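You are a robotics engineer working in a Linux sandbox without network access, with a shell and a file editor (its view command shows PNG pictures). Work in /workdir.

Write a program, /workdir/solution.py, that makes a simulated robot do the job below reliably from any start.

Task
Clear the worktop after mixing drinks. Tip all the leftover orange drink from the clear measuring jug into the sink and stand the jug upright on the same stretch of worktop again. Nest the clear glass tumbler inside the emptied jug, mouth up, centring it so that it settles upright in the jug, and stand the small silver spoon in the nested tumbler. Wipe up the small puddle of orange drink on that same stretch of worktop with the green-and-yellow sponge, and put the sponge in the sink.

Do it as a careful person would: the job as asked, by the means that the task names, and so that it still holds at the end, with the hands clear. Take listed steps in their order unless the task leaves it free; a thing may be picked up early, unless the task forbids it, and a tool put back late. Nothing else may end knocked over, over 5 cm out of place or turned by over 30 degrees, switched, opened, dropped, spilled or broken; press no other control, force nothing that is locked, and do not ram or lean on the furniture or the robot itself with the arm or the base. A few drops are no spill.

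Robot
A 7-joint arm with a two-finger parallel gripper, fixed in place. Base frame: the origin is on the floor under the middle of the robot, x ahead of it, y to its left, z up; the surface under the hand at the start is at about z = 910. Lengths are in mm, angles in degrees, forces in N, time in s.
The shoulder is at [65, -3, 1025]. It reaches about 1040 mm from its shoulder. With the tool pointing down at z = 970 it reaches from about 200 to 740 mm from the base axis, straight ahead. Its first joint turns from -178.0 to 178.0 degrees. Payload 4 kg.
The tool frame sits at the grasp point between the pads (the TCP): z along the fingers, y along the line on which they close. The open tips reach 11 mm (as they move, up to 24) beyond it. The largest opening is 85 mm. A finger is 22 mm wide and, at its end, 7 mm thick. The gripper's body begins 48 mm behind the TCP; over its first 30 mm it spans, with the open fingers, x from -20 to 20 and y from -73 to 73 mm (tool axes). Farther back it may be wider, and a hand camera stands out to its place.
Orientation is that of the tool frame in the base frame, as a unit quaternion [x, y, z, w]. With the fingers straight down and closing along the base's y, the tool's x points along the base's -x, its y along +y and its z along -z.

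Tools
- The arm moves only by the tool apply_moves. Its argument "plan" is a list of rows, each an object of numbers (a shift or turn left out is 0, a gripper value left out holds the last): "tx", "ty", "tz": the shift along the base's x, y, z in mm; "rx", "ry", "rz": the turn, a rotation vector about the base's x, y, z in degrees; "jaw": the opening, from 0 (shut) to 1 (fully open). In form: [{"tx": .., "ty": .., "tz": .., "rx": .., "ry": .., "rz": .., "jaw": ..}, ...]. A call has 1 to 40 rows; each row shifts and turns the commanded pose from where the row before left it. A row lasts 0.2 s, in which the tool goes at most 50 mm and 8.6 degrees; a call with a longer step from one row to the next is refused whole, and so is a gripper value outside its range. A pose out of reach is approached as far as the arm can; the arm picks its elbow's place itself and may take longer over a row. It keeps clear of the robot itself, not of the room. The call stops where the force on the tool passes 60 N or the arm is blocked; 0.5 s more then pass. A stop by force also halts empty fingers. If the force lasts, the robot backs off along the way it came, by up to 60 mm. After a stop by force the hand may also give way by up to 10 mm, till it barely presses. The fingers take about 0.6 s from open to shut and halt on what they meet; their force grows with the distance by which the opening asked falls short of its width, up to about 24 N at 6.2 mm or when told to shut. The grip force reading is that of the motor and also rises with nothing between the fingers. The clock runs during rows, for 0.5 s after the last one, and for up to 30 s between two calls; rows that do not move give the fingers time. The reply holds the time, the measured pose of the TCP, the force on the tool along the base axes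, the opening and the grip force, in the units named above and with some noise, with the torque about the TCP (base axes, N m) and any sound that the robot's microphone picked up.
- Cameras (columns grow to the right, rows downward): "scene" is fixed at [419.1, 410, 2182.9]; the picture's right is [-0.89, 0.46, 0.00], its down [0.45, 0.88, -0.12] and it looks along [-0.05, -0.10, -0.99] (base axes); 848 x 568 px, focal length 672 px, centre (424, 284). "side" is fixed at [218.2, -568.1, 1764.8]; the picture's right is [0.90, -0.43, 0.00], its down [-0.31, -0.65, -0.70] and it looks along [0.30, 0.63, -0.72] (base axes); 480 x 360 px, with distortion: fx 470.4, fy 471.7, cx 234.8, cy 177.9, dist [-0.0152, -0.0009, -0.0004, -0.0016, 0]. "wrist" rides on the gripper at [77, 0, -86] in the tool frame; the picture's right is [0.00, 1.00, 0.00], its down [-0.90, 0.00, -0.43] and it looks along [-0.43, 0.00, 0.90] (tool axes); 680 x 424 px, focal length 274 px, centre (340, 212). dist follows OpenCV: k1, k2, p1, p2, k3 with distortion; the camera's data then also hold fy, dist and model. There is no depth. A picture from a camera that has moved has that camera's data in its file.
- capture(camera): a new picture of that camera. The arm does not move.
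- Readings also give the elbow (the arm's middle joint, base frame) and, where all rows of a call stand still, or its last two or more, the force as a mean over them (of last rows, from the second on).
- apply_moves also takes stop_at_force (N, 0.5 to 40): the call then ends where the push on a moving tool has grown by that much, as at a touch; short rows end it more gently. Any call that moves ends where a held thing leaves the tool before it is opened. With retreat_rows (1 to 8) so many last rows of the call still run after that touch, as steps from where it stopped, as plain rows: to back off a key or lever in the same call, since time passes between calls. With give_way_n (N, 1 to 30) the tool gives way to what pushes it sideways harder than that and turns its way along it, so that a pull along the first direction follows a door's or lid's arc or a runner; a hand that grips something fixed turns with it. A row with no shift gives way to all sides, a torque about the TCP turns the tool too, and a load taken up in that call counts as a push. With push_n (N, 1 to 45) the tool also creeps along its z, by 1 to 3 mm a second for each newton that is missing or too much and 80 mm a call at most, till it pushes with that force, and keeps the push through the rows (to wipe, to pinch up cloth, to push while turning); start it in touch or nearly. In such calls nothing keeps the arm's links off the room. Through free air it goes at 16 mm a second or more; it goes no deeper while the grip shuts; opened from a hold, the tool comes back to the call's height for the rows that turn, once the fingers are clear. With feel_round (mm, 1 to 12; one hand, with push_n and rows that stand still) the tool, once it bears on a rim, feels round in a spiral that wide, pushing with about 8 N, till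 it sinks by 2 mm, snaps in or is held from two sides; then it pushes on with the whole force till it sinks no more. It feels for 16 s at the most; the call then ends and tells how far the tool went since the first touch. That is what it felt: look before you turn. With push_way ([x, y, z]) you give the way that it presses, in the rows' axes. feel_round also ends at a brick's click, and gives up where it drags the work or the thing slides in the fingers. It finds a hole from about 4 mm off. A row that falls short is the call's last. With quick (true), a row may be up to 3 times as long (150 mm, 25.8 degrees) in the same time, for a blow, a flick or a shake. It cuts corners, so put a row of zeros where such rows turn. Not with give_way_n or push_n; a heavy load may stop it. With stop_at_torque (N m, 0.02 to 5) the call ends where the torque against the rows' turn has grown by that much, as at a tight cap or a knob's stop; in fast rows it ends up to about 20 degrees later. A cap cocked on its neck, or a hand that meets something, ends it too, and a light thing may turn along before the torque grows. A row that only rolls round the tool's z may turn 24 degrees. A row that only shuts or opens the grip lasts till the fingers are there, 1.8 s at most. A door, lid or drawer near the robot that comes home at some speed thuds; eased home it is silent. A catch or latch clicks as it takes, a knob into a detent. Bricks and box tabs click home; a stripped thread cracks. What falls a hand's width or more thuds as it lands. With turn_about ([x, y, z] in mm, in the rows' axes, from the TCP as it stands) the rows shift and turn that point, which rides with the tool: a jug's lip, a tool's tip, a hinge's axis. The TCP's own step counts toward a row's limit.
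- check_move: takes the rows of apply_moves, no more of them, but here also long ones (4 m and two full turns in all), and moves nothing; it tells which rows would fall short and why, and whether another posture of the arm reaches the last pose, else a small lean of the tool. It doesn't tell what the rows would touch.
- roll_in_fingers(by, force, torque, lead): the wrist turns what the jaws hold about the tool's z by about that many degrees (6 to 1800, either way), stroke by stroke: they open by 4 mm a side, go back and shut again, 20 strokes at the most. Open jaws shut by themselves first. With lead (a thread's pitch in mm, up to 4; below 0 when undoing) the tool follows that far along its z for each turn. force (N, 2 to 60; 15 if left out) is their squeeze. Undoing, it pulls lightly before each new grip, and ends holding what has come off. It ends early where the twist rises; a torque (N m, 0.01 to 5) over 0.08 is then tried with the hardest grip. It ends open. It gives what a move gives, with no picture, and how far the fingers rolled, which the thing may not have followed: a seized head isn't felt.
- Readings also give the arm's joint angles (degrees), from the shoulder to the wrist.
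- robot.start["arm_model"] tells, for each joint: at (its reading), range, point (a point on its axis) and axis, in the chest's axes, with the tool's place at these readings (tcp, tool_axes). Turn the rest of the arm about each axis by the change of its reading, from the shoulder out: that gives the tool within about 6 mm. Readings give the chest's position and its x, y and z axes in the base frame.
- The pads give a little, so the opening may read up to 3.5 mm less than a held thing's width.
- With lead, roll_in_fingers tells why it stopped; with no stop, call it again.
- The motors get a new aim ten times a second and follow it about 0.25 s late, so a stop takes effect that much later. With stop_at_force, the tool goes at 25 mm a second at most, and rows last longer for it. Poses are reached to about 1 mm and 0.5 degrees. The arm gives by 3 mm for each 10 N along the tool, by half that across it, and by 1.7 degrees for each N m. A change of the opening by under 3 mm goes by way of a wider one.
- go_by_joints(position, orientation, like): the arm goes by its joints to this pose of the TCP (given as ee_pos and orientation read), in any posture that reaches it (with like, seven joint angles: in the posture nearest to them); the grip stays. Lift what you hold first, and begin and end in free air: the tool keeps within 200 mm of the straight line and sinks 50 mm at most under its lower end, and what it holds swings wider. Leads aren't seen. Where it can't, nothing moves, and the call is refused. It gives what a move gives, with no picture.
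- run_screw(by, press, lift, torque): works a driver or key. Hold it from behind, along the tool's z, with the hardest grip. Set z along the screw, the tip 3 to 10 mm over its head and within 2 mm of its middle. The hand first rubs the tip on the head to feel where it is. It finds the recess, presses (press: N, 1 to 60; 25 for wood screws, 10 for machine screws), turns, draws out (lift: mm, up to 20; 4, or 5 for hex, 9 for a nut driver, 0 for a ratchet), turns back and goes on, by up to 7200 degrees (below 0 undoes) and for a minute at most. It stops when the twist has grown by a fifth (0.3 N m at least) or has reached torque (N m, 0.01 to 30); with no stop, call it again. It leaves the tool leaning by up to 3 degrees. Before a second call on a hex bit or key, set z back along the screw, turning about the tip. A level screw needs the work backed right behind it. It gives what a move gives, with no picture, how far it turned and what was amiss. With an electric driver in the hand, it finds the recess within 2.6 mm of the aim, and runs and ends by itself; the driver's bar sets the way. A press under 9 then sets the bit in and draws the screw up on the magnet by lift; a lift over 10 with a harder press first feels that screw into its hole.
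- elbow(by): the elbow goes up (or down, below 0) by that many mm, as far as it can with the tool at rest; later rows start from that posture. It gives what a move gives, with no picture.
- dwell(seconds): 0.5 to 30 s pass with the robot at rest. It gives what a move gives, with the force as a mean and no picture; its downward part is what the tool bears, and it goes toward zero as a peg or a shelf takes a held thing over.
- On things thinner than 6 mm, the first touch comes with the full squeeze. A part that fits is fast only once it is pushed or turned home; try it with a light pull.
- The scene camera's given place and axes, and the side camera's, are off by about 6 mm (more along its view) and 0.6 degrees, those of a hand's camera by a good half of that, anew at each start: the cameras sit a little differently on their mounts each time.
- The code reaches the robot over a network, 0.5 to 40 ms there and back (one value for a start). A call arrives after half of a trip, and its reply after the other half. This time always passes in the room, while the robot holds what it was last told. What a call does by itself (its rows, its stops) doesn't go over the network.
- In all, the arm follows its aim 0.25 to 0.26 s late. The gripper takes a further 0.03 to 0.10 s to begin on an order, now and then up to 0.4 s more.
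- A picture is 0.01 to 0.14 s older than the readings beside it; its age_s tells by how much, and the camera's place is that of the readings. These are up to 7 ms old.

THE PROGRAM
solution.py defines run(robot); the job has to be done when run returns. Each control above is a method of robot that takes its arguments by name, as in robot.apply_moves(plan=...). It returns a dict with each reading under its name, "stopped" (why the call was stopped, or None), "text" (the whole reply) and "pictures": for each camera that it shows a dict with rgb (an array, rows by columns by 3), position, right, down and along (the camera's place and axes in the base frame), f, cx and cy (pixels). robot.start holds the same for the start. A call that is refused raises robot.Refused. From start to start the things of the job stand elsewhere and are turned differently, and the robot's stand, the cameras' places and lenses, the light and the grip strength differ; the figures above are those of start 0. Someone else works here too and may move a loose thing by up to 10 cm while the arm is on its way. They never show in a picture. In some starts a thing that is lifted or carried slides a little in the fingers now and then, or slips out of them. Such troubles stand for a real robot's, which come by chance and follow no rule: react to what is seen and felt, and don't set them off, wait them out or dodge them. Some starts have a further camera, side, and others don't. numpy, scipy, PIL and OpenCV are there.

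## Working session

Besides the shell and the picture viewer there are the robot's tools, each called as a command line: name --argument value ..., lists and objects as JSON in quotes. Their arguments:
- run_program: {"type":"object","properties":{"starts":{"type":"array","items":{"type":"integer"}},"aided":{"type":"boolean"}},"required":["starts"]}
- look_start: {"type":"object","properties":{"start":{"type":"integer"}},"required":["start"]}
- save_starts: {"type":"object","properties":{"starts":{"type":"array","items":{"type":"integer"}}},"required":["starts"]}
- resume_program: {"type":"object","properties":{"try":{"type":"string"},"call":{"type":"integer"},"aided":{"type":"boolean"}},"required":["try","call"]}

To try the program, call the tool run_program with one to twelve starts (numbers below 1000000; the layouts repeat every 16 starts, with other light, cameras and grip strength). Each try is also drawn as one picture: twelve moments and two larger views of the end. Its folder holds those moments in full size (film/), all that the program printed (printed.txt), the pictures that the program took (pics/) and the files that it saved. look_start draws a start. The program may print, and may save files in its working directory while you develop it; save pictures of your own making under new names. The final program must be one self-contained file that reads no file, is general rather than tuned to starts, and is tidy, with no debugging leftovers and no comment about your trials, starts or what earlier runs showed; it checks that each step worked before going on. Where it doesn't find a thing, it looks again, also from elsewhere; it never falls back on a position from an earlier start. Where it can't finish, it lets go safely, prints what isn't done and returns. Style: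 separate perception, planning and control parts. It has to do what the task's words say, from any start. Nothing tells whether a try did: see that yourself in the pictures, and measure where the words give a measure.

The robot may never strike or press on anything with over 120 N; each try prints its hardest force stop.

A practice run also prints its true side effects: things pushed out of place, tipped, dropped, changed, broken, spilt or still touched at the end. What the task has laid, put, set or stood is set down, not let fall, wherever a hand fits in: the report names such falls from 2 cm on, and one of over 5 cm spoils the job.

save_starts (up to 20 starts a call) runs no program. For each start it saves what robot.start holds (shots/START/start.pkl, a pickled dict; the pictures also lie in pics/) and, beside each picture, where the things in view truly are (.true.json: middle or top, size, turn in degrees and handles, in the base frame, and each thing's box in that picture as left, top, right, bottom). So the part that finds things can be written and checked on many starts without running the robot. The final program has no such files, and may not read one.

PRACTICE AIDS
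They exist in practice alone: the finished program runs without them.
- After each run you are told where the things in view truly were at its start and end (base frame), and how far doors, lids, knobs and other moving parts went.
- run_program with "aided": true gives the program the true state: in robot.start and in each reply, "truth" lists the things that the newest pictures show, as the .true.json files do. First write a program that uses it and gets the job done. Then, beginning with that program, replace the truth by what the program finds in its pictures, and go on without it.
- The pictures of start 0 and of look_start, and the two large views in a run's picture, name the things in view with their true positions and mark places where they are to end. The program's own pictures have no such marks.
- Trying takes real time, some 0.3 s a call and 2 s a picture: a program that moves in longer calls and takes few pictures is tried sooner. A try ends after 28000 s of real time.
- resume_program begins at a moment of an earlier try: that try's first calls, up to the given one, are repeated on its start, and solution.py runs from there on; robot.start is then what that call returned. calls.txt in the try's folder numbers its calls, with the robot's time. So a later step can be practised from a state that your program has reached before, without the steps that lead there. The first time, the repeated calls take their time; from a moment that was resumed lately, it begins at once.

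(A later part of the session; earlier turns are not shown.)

```bash
cd /workdir && wc -l src/*.py && ls runs | tail -30 && cat src/f_job.py
```

```text
  100 src/a_geometry.py
   62 src/b_shapes.py
  228 src/c1_views.py
  172 src/c2_worktop.py
  212 src/c3_outlines.py
   92 src/c4_checks.py
  217 src/d_planning.py
  375 src/d_steps.py
  141 src/e_control.py
  345 src/f_job.py
 1944 total
015_start53
015_start54
015_start55
015_start56
015_start57
015_start58
016_start52
016_start53
016_start59
016_start60
016_start61
016_start62
016_start63
016_start64
016_start65
016_start66
016_start67
016_start68
017_start53
017_start65
017_start69
017_start70
017_start71
017_start72
017_start73
017_start74
017_start75
017_start76
017_start77
017_start78


# =============================================================================================
# The job
# =============================================================================================

# Where the survey looks, in the kitchen frame, and the camera's roll and lean.
SURVEY = [(570, -150, -70, -10), (780, -200, -50, 10), (830, -60, 20, 25), (640, 30, 0, 15), (430, 90, 0, 15),
          (390, -110, 60, 0)]
ATTEMPTS = 8


class Worker:
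    """Looks, picks up and sets down, and keeps track of where the things are."""

    def __init__(self, robot):
        self.arm, self.planner = Arm(robot), Planner(robot.start)
        self.things, self.wrist_fix, self.surveys = None, np.eye(4), 0

    # ---- Looking

    def snap(self):
        return View(self.arm.picture("wrist"), self.arm.opening, self.wrist_fix)

    def look(self, target, distance, **how):
        self.travel(self.planner.view(self.things, self.arm.held, self.arm.grasp, target, distance, **how))
        return self.snap()

    def find_worktop(self):
        views = [View(self.arm.picture("scene"))]
        for angle in (60.0, -120.0, 60.0):
            kitchen = find_kitchen(views)
            if kitchen is not None:
                return kitchen
            self.arm.go(self.arm.aim @ spin(z=angle))
            views.append(self.snap())
        raise Trouble("the worktop is not to be seen")

    def survey(self):
        """Looks over the whole stretch of worktop, each time from other places, and finds everything anew."""
        proven = self.things is not None and self.things.puddle is not None
        known = self.things if proven else Things(self.find_worktop())
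        kitchen, turned = known.kitchen, (0.0, 1.0, -1.0)[self.surveys % 3]
        self.surveys += 1
        self.things = replace(known, bystanders=[(*apply(kitchen, MIDDLE)[:2], 480.0, SPOON_POST[1])])
        views = []
        for x, y, roll, lean in SURVEY:
            with suppress(NoPlan):
                views.append(self.look(apply(kitchen, [x, y, 0.0]), 400.0, roll=roll + 30.0 * turned, lean=lean + 10.0 * turned))
        if len(views) < 4:
            raise Trouble("the hand camera cannot get over the worktop")
        scene = View(self.arm.picture("scene"))
        self.wrist_fix = calibrate_wrist(views, kitchen)
        kitchen = align_kitchen(views, kitchen)
        calibrate_scene(scene, views, kitchen)
        self.things = find_things(views, scene, kitchen, known)

    def need(self, *names):
        for name in names:
            if getattr(self.things, name) is None:
                raise Trouble(f"the {name} is not to be seen")

    def relocate(self, name, view):
        """Finds a thing again in one view. Returns the move that has carried it there, and how far."""
        before, place = getattr(self.things, name), find_again(name, view, self.things)
        if place is None:
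            raise Trouble(f"the {name} is not where it was")
        setattr(self.things, name, place)
        return place @ inverse(before), apart(before, place)

    def has_slid(self, view):
        """Whether the held thing has moved in the fingers; if so, the new hold is taken over."""
        arm = self.arm
        grasp = changed_hold(arm.held, view, arm.pose, arm.grasp)
        if grasp is not None:
            arm.grasp = grasp
        return grasp is not None

    # ---- Moving

    def travel(self, plan):
        """To the start of a plan."""
        arm = self.arm
        for joints in self.planner.route(self.things, arm.joints, plan.joints[0], arm.opening, arm.held, arm.grasp)[:-1]:
            arm.swing(self.planner.kinematics.frames(joints)[2], joints)
        arm.swing(plan.path[0], plan.joints[0])

    def rise(self):
        with suppress(NoPlan):
            self.arm.go(self.planner.way_up(self.things, self.arm.aim, self.arm.joints, self.arm.opening).path)

    def plan(self, step):
        """The plan for a step with the thing as it is held now."""
        arm = self.arm
        return step(self.things, arm.aim[None], arm.grasp[None], arm.joints[None], np.zeros(1))

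    def aimed(self, path, name):
        """The path of a pick, put right by a look at the thing."""
        move, distance = self.relocate(name, self.snap())
        if distance > 20.0:
            raise Trouble(f"the {name} has moved")
        return move @ path

    def pick_up(self, name, pick):
        arm = self.arm
        arm.set_fingers(OPENINGS[name])
        self.travel(pick)
        path = self.aimed(pick.path, name)
        with arm.retracing(path[:2]):
            if arm.feel([path[0], between(path[0], path[1], 3)[1]], 4.0):
                raise Trouble(f"the hand touched something on its way to the {name}")
            path = self.aimed(path, name)
            if name == "spoon":
                missed = arm.lower(path[1], 3.0, beyond=5.0, speed=8.0) > 5.0
            else:
                missed = arm.feel(path[1], 3.0 if name == "tumbler" else 8.0, speed=18.0)
            if missed:
                raise Trouble(f"the fingers came down on the {name}")
            arm.close_on(name, getattr(self.things, name))
        arm.go(path[2], speed=40.0, rest=0)
        arm.go(path[3:], speed=80.0)
        self.has_slid(self.snap())

    def take(self, name):
        """Picks a thing up for its step; where it stands badly for that, brings it to a better place first."""
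        for patience in (2.0, np.inf, np.inf):
            if self.arm.held == name:
                return
            self.need(name)
            pick, direct = self.planner.pick(self.things, name, self.arm.joints, patience)
            self.pick_up(name, pick)
            if not direct:
                self.put(self.planner.bring_near)
        if self.arm.held != name:
            raise NoPlan(f"the {name} cannot be taken for its step")

    def put(self, choose_way):
        """Stands the held thing on the worktop, by the way that the planner's `choose_way` gives."""
        arm, name = self.arm, self.arm.held
        for _ in range(5):
            path = choose_way(self.things, name, arm.aim, arm.grasp, arm.joints).path
            place = path[-1] @ inverse(arm.grasp)
            arm.go(path[:-2])
            if self.has_slid(self.snap()):
                continue
            if arm.lower(path[-1], 2.5, beyond=25.0) < 8.0:
                arm.let_go()
                setattr(self.things, name, place)
                arm.go(backed_off(arm.aim, STANDOFF), speed=50.0)
                self.relocate(name, self.snap())
                return
            arm.go(path[-3], speed=60.0)
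            if not self.has_slid(self.snap()):
                self.things.bystanders.append((*place[:2, 3], 10.0, 20.0))
        raise Trouble(f"the {name} does not come to stand")

    def clear_hand(self):
        """Sets down whatever is held, at a good place or else right where it is, and raises the hand."""
        arm = self.arm
        if arm.held:
            with suppress(Trouble, NoPlan):
                self.put(self.planner.bring_near)
        if arm.held:
            arm.feel(pose(at_height(arm.aim[:3, 3], self.things.level - SINK_DEPTH), arm.aim[:3, :3]), 2.5)
            arm.let_go()
            arm.go(backed_off(arm.aim, STANDOFF), speed=50.0)
        if self.things:
            self.rise()


class Job(Worker):
    """The steps. Each one ends with a check, and can be begun again after trouble."""

    def empty_jug(self):
        arm = self.arm
        if self.surveys < 3:
            self.need("jug", "tumbler", "spoon", "sponge", "puddle")
        self.take("jug")
        for _ in range(5):
            path = self.plan(self.planner.pour).path
            arm.go(path[:10])
            if self.has_slid(self.snap()):
                continue
            with arm.retracing(path[9:]):
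                arm.go(path[10:14], turning=25.0, rest=0)
                arm.go(path[14:], turning=12.0)
                arm.rest(3.0)
            arm.go(path[-2:8:-1])
            view = self.snap()
            self.has_slid(view)
            if drink_left(view, arm.pose @ inverse(arm.grasp)) < 0.15:
                return
        raise Trouble("there is still drink in the jug")

    def move_jug(self):
        if self.arm.held != "jug":
            picks = self.planner.picks_to_fetch(self.things, "jug")
            self.pick_up("jug", self.planner.with_route(self.things, "jug", picks, self.arm.joints)[0])
        self.put(self.planner.stand_jug)

    def stand_jug(self):
        """Sets the held jug down; or moves the standing jug, if it would block one of the steps to come."""
        self.need("jug")
        if self.arm.held or self.planner.outlook(self.things) >= HOPELESS:
            self.move_jug()

    def take_for_jug(self, name):
        """Like take; where the jug stands badly for this step or a later one, that is moved first."""
        self.stand_jug()
        try:
            self.take(name)
        except NoPlan:
            if self.arm.held:
                raise
            self.move_jug()
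            self.take(name)

    def look_at_jug(self, **how):
        return self.look(self.things.jug[:3, 3] + 100.0 * UP, 270.0, **how)

    def see_nested(self, view):
        self.relocate("jug", view)
        self.things.tumbler, self.things.nested = None, find_nested([view], self.things)
        if self.things.nested is None:
            raise Trouble("the tumbler does not stand in the jug")

    def nest_tumbler(self):
        arm = self.arm
        if self.things.nested is not None:
            return
        self.take_for_jug("tumbler")
        for _ in range(6):
            path, jug = self.plan(self.planner.nest).path, self.things.jug
            arm.go(path[:9], speed=100.0)
            view = self.snap()
            slid, (_, moved) = self.has_slid(view), self.relocate("jug", view)
            if slid or moved > 8.0:
                continue
            path = pose((self.things.jug - jug)[:3, 3]) @ path[8:]
            with arm.retracing(path):
                if arm.lower(path, 3.0, beyond=45.0) < 0.0:
                    arm.let_go()
                    arm.unwedge("tumbler")
            arm.go(path[::-1][1:], speed=60.0)
            if not arm.held:
                return self.see_nested(self.snap())
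        raise Trouble("the tumbler does not go into the jug")

    def stand_spoon(self):
        arm = self.arm
        if self.things.spoon_stands:
            return
        self.need("nested")
        self.take_for_jug("spoon")
        for _ in range(5):
            self.see_nested(self.look_at_jug(high=14.0, aside=25.0))
            plan = self.plan(self.planner.stand)
            self.travel(plan)
            if self.has_slid(self.snap()):
                continue
            with arm.retracing(plan.path):
                if -9.0 < arm.lower(plan.path, 1.5, beyond=14.0) < 15.0:
                    break
            arm.back_along(plan.path)
        else:
            raise Trouble("the spoon does not go into the tumbler")
        arm.let_go()
        arm.go([arm.aim @ shift(z=-60.0), shift(z=50.0) @ arm.aim @ shift(z=-60.0)], speed=40.0)
        self.things.spoon, self.things.spoon_stands = None, True
        views = [self.look_at_jug(lean=lean) for lean in (35.0, 0.0)]
        self.see_nested(views[-1])
        if not spoon_stands(views, self.things):
            raise Trouble("the spoon does not stand in the tumbler")

    def wipe_puddle(self):
        arm = self.arm
        self.need("puddle")
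        self.take("sponge")
        puddle = self.things.puddle
        for _ in range(4):
            plan = self.plan(self.planner.wipe)
            self.travel(plan)
            with arm.retracing(plan.path[:2]):
                height = arm.lower(plan.path[1], 4.0, beyond=20.0)
                if abs(height) > 15.0:
                    raise Trouble("the sponge does not come to bear on the worktop")
                middle, *ends = shift(z=height - 1.0) @ plan.path[1:]
                arm.go(ends[:2] * 3 + [middle] + ends[2:] * 2 + [middle], speed=70.0)
            arm.go(plan.path[0], speed=80.0)
            views = [self.look(puddle[:3, 3], 260.0, high=16.0, aside=aside, lean=lean) for aside, lean in ((30.0, 0.0), (-30.0, 10.0))]
            views = [view.without(hull("sponge", view.tool @ inverse(arm.grasp)), 9) for view in views]
            if puddle_left(views, self.things) < 0.14:
                return
        raise Trouble("some of the puddle is left")

    def lay_sponge_in_sink(self):
        arm, kitchen = self.arm, self.things.kitchen
        if arm.held or self.things.sponge is not None:
            self.take("sponge")
            plan = self.planner.into_sink(self.things, arm.grasp, arm.joints)
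            self.travel(plan)
            with arm.retracing(plan.path):
                arm.go(shift(z=45.0) @ plan.path[-1], speed=100.0)
                if arm.lower(plan.path[-1], 2.0, beyond=20.0) > 20.0:
                    raise Trouble("the sponge met something in the sink")
                arm.let_go()
            arm.go(plan.path[0])
            self.things.sponge = None
        if not sponge_in_sink(self.look(apply(kitchen, [0.0, -40.0, -SINK_DEPTH]), 420.0), kitchen):
            raise Trouble("the sponge is not to be seen in the sink")

    def attempt(self, step, afresh):
        """Tries a step till it works. After trouble the hand is cleared and everything is looked at anew."""
        for _ in range(ATTEMPTS):
            try:
                if afresh:
                    self.clear_hand()
                    self.survey()
                step()
                return True
            except (Trouble, NoPlan) as trouble:
                print(f"Trouble: {trouble}")
                afresh = True
        return False

    def do(self):
        """Returns what isn't done. A step that fails takes the rest of its chore with it."""
        chores = [[(self.empty_jug, "tip the drink into the sink"), (self.stand_jug, "stand the jug on the worktop"),
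                   (self.nest_tumbler, "nest the tumbler in the jug"), (self.stand_spoon, "stand the spoon in the tumbler")],
                  [(self.wipe_puddle, "wipe up the puddle"), (self.lay_sponge_in_sink, "put the sponge in the sink")]]
        undone, afresh = [], True
        for chore in chores:
            for k, (step, _) in enumerate(chore):
                afresh = not self.attempt(step, afresh)
                if afresh:
                    undone += [words for _, words in chore[k:]]
                    break
        with suppress(Trouble):
            self.clear_hand()
        return undone


def run(robot):
    undone = Job(robot).do()
    print("Not done: " + "; ".join(undone) + "." if undone else "The job is done.")
```

```bash
cd /workdir && cat src/a_geometry.py src/b_shapes.py src/c1_views.py
```

```text
"""Clear the worktop: empty the jug, nest the tumbler, stand the spoon in it, wipe the puddle.

Parts: shapes and geometry, perception, planning, control, and the job itself.
Lengths are in mm, angles in degrees, forces in N.
"""
import itertools
from contextlib import contextmanager, suppress
from copy import copy
from dataclasses import dataclass, field, replace

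import cv2
import numpy as np
from scipy import ndimage, optimize
from scipy.spatial.transform import Rotation

# =============================================================================================
# Shapes and geometry
# =============================================================================================

UP = np.array([0.0, 0.0, 1.0])


def unit(v):
    return v / np.linalg.norm(v, axis=-1, keepdims=True)


def wrap(angle):
    return (np.asarray(angle) + 180.0) % 360.0 - 180.0


def heading(angle):
    """The level unit vector at this angle from the x axis."""
    a = np.radians(angle)
    return np.stack([np.cos(a), np.sin(a), np.zeros_like(a)], -1)


def bearing(v):
    return np.degrees(np.arctan2(v[..., 1], v[..., 0]))


def at_height(point, z):
    return np.array([point[0], point[1], z], float)


def turn(vector):
    """Rotation matrices for rotation vectors, of any leading shape."""
    vector = np.asarray(vector, float)
    flat = Rotation.from_rotvec(vector.reshape(-1, 3), degrees=True).as_matrix()
    return flat.reshape(vector.shape[:-1] + (3, 3))


def turn_vector(matrix):
    matrix = np.asarray(matrix, float)
    flat = Rotation.from_matrix(matrix.reshape(-1, 3, 3)).as_rotvec(degrees=True)
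    return flat.reshape(matrix.shape[:-2] + (3,))


def pose(position=(0, 0, 0), rotation=np.eye(3)):
    """4 x 4 transforms; leading shapes broadcast."""
    position, rotation = np.asarray(position, float), np.asarray(rotation, float)
    out = np.zeros(np.broadcast_shapes(position.shape[:-1], rotation.shape[:-2]) + (4, 4))
    out[..., :3, :3], out[..., :3, 3], out[..., 3, 3] = rotation, position, 1.0
    return out


def spin(x=0.0, y=0.0, z=0.0):
    """The transform that only turns, by this rotation vector."""
    return pose(rotation=turn(np.stack(np.broadcast_arrays(x, y, z), -1)))


def shift(x=0.0, y=0.0, z=0.0):
    return pose(np.stack(np.broadcast_arrays(x, y, z), -1))


def inverse(transform):
    return np.linalg.inv(transform)


def apply(transform, points):
    return np.asarray(points, float) @ np.swapaxes(transform[..., :3, :3], -1, -2) \
        + (transform[:3, 3] if transform.ndim == 2 else transform[..., None, :3, 3])


def apart(a, b):
    """How far poses are from one another; a degree counts as 3 mm."""
    off = inverse(a) @ b
    return np.linalg.norm(off[..., :3, 3], axis=-1) + 3.0 * np.linalg.norm(turn_vector(off[..., :3, :3]), axis=-1)


def hand_down(yaw, tilt=0.0):
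    """The tool pointing down with its camera toward `yaw`, the fingers leaning that way by `tilt`."""
    return spin(z=yaw) @ spin(y=-np.asarray(tilt, float)) @ spin(x=180.0)


def between(a, b, steps):
    """Poses on the straight way from a (left out) to b, along a new axis before the last two."""
    t = np.arange(1, steps + 1)[:, None] / steps
    a, b = a[..., None, :, :], b[..., None, :, :]
    swing = turn_vector(b[..., :3, :3] @ np.swapaxes(a[..., :3, :3], -1, -2))
    return pose(a[..., :3, 3] + t * (b[..., :3, 3] - a[..., :3, 3]), turn(t * swing) @ a[..., :3, :3])


# The kitchen frame has its origin over the middle of the sink's bowl, at worktop height. Its x
# runs along the worktop, away from the sink, and its y toward the back wall.
WORKTOP_Z = 910.0
FRONT_EDGE, BACK_WALL, FAR_END, SIDE_WALL = -311.0, 304.0, 1000.0, 1068.0
MIDDLE = np.array([640.0, 0.0, 0.0])              # of the stretch that the things are on
SINK_PLATE = (-268.0, 268.0, -223.0, 286.0)
SINK_HALF, SINK_DEPTH = np.array([218.0, 173.0]), 170.0
TAP = [(0, 235, 35, 0, 470), (65, 235, 50, 0, 190)] + [(0, y, 28, 215, 470) for y in (45, 90, 135, 180)]

JUG_HEIGHT, JUG_RIM, JUG_FOOT, JUG_FLOOR = 145.0, 59.5, 50.0, 4.0
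JUG_SPOUT, JUG_HANDLE = 72.5, 100.5              # from the axis; the spout is the jug's +x
JUG_FLARE = np.degrees(np.arctan2(JUG_RIM - JUG_FOOT, JUG_HEIGHT))
TUMBLER_HEIGHT, TUMBLER_RIM, TUMBLER_FOOT, TUMBLER_FLOOR = 92.0, 39.5, 34.0, 12.0
SPOON_LENGTH = 189.0                             # the bowl is the spoon's +x
SPOON_POST = (85.0, 190.0)                       # radius and height round the jug with the spoon in it
SPONGE_SIZE = np.array([90.0, 61.0, 31.0])

CAMERA_ON_TOOL = np.array([77.0, 0.0, -86.0])
CAMERA_PITCH = 25.4
FULLY_OPEN = 85.0
MAST = [(-65, 155, 25, 700, 1700), (-65, 155, 90, 1475, 1700)]     # on the robot's stand, in the base frame


def fingertip(opening):
    """How far the fingertips reach beyond the TCP: the fingers swing on links as they close."""
    return np.sqrt(57.5 ** 2 - (opening / 2 - 5.5) ** 2) - 33.0


# Each loose thing as upright posts along its x: x, radius, height.
POSTS = {"jug": [(0, 61, 145), (55, 18, 145), (-82, 20, 130)],
         "tumbler": [(0, 40, 92)],
         "spoon": [(-80, 15, 8), (-50, 15, 12), (-20, 15, 15), (10, 15, 18), (45, 20, 18), (74, 21, 16)],
         "sponge": [(-20, 37, 32), (20, 37, 32)]}

# Each of them as balls, for when it is carried: x, y, z, radius.
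BALLS = {"jug": [(0, 0, 50, 55), (0, 0, 95, 58), (55, 0, 130, 16), (-85, 0, 115, 17), (-90, 0, 70, 14)]
                + [(*(38 * heading(a)[:2]), 11, 12) for a in range(0, 360, 45)]
                + [(*(48 * heading(a)[:2]), 134, 12) for a in range(45, 360, 45)],
         "tumbler": [(0, 0, 55, 40)] + [(*(24 * heading(a)[:2]), 10, 11) for a in range(0, 360, 60)],
         "spoon": [(-88, 0, 3, 7), (-30, 0, 10, 7), (10, 0, 14, 7), (50, 0, 10, 18), (77, 0, 10, 18)],
         "sponge": [(x, y, 15, 16) for x in (-30, 0, 30) for y in (-15, 15)]}


@dataclass
class Things:
    """Where the things are. Each pose has its origin under the thing's middle and its z up."""
    kitchen: np.ndarray
    jug: np.ndarray = None
    tumbler: np.ndarray = None                           # while it stands on the worktop
    nested: np.ndarray = None                            # the tumbler in the jug, in the jug's frame
    spoon: np.ndarray = None                             # while it lies on the worktop
    spoon_stands: bool = False
    sponge: np.ndarray = None
    puddle: np.ndarray = None
    puddle_radius: float = 0.0
    bystanders: list = field(default_factory=list)       # x, y, radius, height

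    @property
    def level(self):
        return self.kitchen[2, 3]


# =============================================================================================
# Perception
# =============================================================================================

def blur(image, sigma):
    return cv2.GaussianBlur(image, (0, 0), sigma)


def blur_where(image, where, sigma):
    """A blur that takes in only the pixels `where`."""
    weight = where.astype(np.float32)
    if image.ndim == 3:
        return blur(image * weight[..., None], sigma) / (blur(weight, sigma)[..., None] + 1e-4)
    return blur(image * weight, sigma) / (blur(weight, sigma) + 1e-4)


def shrink(mask, pixels):
    disc = cv2.getStructuringElement(cv2.MORPH_ELLIPSE, (2 * pixels + 1,) * 2)
    return cv2.erode(mask.astype(np.uint8), disc, borderValue=0) > 0


def sample(image, pixels, outside=np.nan):
    """The image at pixels of any leading shape."""
    flat = np.asarray(pixels, np.float32).reshape(-1, pixels.shape[-2], 2)
    parts = [cv2.remap(image, flat[first:first + 30000], None, cv2.INTER_LINEAR, borderValue=(outside,) * 4)
             for first in range(0, len(flat), 30000)]
    return np.concatenate(parts).reshape(pixels.shape[:-1] + image.shape[2:])


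def climb(score, start, steps, about=np.eye(4), reach=2, rounds=3, shrinking=2.5):
    """The pose near `start` that scores best, and its score. `steps` are the first strides along
    and about the pose's own axes; those that are 0 stay as they are."""
    strides = np.array(list(itertools.product(*[np.arange(-reach, reach + 1) * step if step else [0.0] for step in steps])))
    for _ in range(rounds):
        poses = start @ pose(strides[:, :3], turn(strides[:, 3:]))
        scores = score(poses @ about)
        start, strides = poses[np.argmax(scores)], strides / shrinking
    return start @ about, float(scores.max())


@dataclass
class Grid:
    """A level raster: columns run along a frame's x, rows along its y."""
    frame: np.ndarray
    xs: np.ndarray
    ys: np.ndarray

    @classmethod
    def over(cls, frame, x_range, y_range, cell):
        return cls(frame, np.arange(*x_range, cell), np.arange(*y_range, cell))

    @classmethod
    def around(cls, centre, half, cell):
        return cls.over(pose(at_height(centre, 0)), (-half, half + cell / 2), (-half, half + cell / 2), cell)

    @property
    def cell(self):
        return self.xs[1] - self.xs[0]

    def place(self, column, row, z):
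        column, row = np.broadcast_arrays(column, row)
        points = apply(self.frame, np.stack([self.xs[0] + column * self.cell, self.ys[0] + row * self.cell,
                                             0.0 * row], -1))
        points[..., 2] = z
        return points

    def index(self, points):
        """Column and row, not rounded."""
        return (apply(inverse(self.frame), points)[..., :2] - [self.xs[0], self.ys[0]]) / self.cell

    def points(self, z):
        return self.place(np.arange(len(self.xs)), np.arange(len(self.ys))[:, None], z)


class View:
    """One picture and its camera. `fix` corrects the camera's given place, in its own frame.
    The hand camera's views are told the gripper's opening, and leave the fingers out."""

    def __init__(self, picture, opening=None, fix=np.eye(4)):
        self.rgb = np.asarray(picture["rgb"], np.float32)
        self.given = pose(picture["position"], np.stack([picture[k] for k in ("right", "down", "along")], 1))
        self.focal, self.centre = picture["f"], np.array([picture["cx"], picture["cy"]]) - 0.5
        self.opening = opening
        self.correct(fix)

    def correct(self, fix, margin=9):
        self.fix, self.camera = fix, self.given @ fix
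        self.clear = np.ones(self.rgb.shape[:2], np.uint8)
        if self.opening is not None:
            tip, half = fingertip(min(self.opening, FULLY_OPEN)), self.opening / 2
            parts = [(11, [(half, tip), (half + 8, tip), (half, tip - 40), (half + 9, tip - 40)]),
                     (19, [(half, tip - 42), (half + 10, tip - 42), (half - 4, tip - 55), (8, -72), (40, -72)]),
                     (12, [(half, tip - 40), (half + 31, tip - 45), (70, -72), (30, -72)]),
                     (21, [(0, -50), (20, -50), (0, -72), (20, -72)])]
            for (width, outline), side in itertools.product(parts, (-1, 1)):
                self.hide(apply(self.tool, [(x, side * y, z) for y, z in outline for x in (-width, width)]), margin)

    def hide(self, corners, margin):
        """Leaves out the part of the picture that a convex body covers."""
        hull = cv2.convexHull(self.project(corners).astype(np.int32))
        cv2.fillConvexPoly(self.clear, hull, 0)
        cv2.polylines(self.clear, [hull], True, 0, 2 * margin)

    def without(self, corners, margin=2):
        view = copy(self)
        view.clear = self.clear.copy()
        if (apply(inverse(self.camera), corners)[:, 2] > 5.0).all():
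            view.hide(corners, margin)
        return view

    @property
    def place(self):
        return self.camera[:3, 3]

    @property
    def tool(self):
        """The tool's pose, in a view of the hand camera."""
        return self.given @ inverse(pose(CAMERA_ON_TOOL) @ spin(y=-CAMERA_PITCH) @ spin(z=90.0))

    def project(self, points):
        local = apply(inverse(self.camera), points)
        depth = local[..., 2:]
        return np.where(depth > 5.0, self.centre + self.focal * local[..., :2] / np.maximum(depth, 5.0), -1e3)

    def lift(self, pixels, z, fix=None):
        """Where the rays through these pixels meet the level z."""
        camera = self.camera if fix is None else self.given @ fix
        flat = (np.asarray(pixels, float) - self.centre) / self.focal
        rays = flat @ camera[:3, :2].T + camera[:3, 2]
        return camera[:3, 3] + rays * (z - camera[2, 3]) / rays[..., 2:]

    def flatten(self, grid, z, steepest=62.0):
        """The picture as it would lie on the level z, and where it can be trusted."""
        points = grid.points(z)
        pixels = self.project(points).astype(np.float32)
        pixels_per_cell = grid.cell * self.focal / max(self.place[2] - z, 80.0)
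        image = blur(self.rgb, 0.35 * pixels_per_cell) if pixels_per_cell > 1.5 else self.rgb
        flat = cv2.remap(image, pixels, None, cv2.INTER_LINEAR, borderMode=cv2.BORDER_REPLICATE)
        seen = cv2.remap(self.clear, pixels, None, cv2.INTER_NEAREST) > 0
        return flat, seen & (unit(self.place - points)[..., 2] > np.cos(np.radians(steepest)))


def log_grey(rgb):
    return np.log(rgb.mean(-1) + 12.0)


def grain(flat, seen, fine=0.7, coarse=6.0):
    """The stone's speckle, free of shading and exposure."""
    grey = log_grey(flat)
    return np.where(seen, blur_where(grey, seen, fine) - blur_where(grey, seen, coarse), 0).astype(np.float32)


def summit(scores):
    """Column, row and value of the highest score, to a fraction of a cell."""
    row, column = np.unravel_index(np.argmax(scores), scores.shape)

    def refine(line, k):
        if not 0 < k < len(line) - 1:
            return float(k)
        return k + 0.5 * (line[k - 1] - line[k + 1]) / min(line[k - 1] - 2 * line[k] + line[k + 1], -1e-9)

    return refine(scores[row], column), refine(scores[:, column], row), float(scores[row, column])


def match_speckle(a, b, grid, z, reach, size=18):
    """Pixels of two views that show the same patches of the worktop, at most `reach` mm apart."""
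    layers = []
    for view in (a, b):
        flat, seen = view.flatten(grid, z, steepest=55.0)
        layers += [grain(flat, seen), seen]
    grain_a, seen_a, grain_b, seen_b = layers
    slack = int(np.ceil(reach / grid.cell))
    edge, pairs = size + slack, []
    for row in range(edge, len(grid.ys) - edge, 2 * size):
        for column in range(edge, len(grid.xs) - edge, 2 * size):
            inner = np.s_[row - size:row + size + 1, column - size:column + size + 1]
            outer = np.s_[row - edge:row + edge + 1, column - edge:column + edge + 1]
            if seen_a[inner].all() and seen_b[outer].mean() > 0.9 and grain_a[inner].std() > 0.07:
                x, y, likeness = summit(cv2.matchTemplate(grain_b[outer], grain_a[inner], cv2.TM_CCOEFF_NORMED))
                if likeness > 0.55 and max(abs(x - slack), abs(y - slack)) < slack - 0.5:
                    pairs.append((column, row, column + x - slack, row + y - slack))
    pairs = np.reshape(pairs, (-1, 4))
    return a.project(grid.place(*pairs.T[:2], z)), b.project(grid.place(*pairs.T[2:], z))


def small_move(x):
    return pose(x[:3], turn(x[3:6]))


def calibrate_wrist(views, kitchen):
    """The error of the hand camera's mount: that which makes the stone's speckle lie in the same
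    place in all the views. The views are put right by it."""
    grid, z = Grid.over(kitchen, (SINK_PLATE[1], FAR_END), (FRONT_EDGE, BACK_WALL), 1.4), kitchen[2, 3]
    x = np.zeros(6)
    for reach in (26.0, 4.0):
        matches = [(a, b, *match_speckle(a, b, grid, z, reach)) for a, b in itertools.combinations(views, 2)]

        def misfit(x):
            fix = small_move(x)
            gaps = [(a.lift(pa, z, fix) - b.lift(pb, z, fix))[:, :2].ravel() for a, b, pa, pb in matches]
            return np.concatenate(gaps + [0.3 * x / [4, 4, 4, 0.5, 0.5, 0.5]])

        for scale in (3.0, 0.4):
            x = optimize.least_squares(misfit, x, loss="cauchy", f_scale=scale).x
        for view in views:
            view.correct(small_move(x))
    return small_move(x)


def calibrate_scene(scene, views, kitchen):
    """The error of the fixed camera's place, from the calibrated hand camera's views."""
    grid, z = Grid.over(kitchen, (SINK_PLATE[1], FAR_END), (FRONT_EDGE, BACK_WALL), 2.2), kitchen[2, 3]
    x = np.zeros(6)
    for reach in (45.0, 7.0):
        matches = [(view, *match_speckle(view, scene, grid, z, reach, size=14)) for view in views]
        places = np.concatenate([view.lift(pixels, z) for view, pixels, _ in matches])
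        pixels = np.concatenate([pixels for _, _, pixels in matches])

        def misfit(x):
            gaps = (scene.lift(pixels, z, small_move(x)) - places)[:, :2].ravel()
            return np.concatenate([gaps, 0.5 * x / [6, 6, 12, 0.6, 0.6, 0.6]])

        for scale in (10.0, 0.8):
            x = optimize.least_squares(misfit, x, loss="cauchy", f_scale=scale).x
        scene.correct(small_move(x))
    return scene.fix
```

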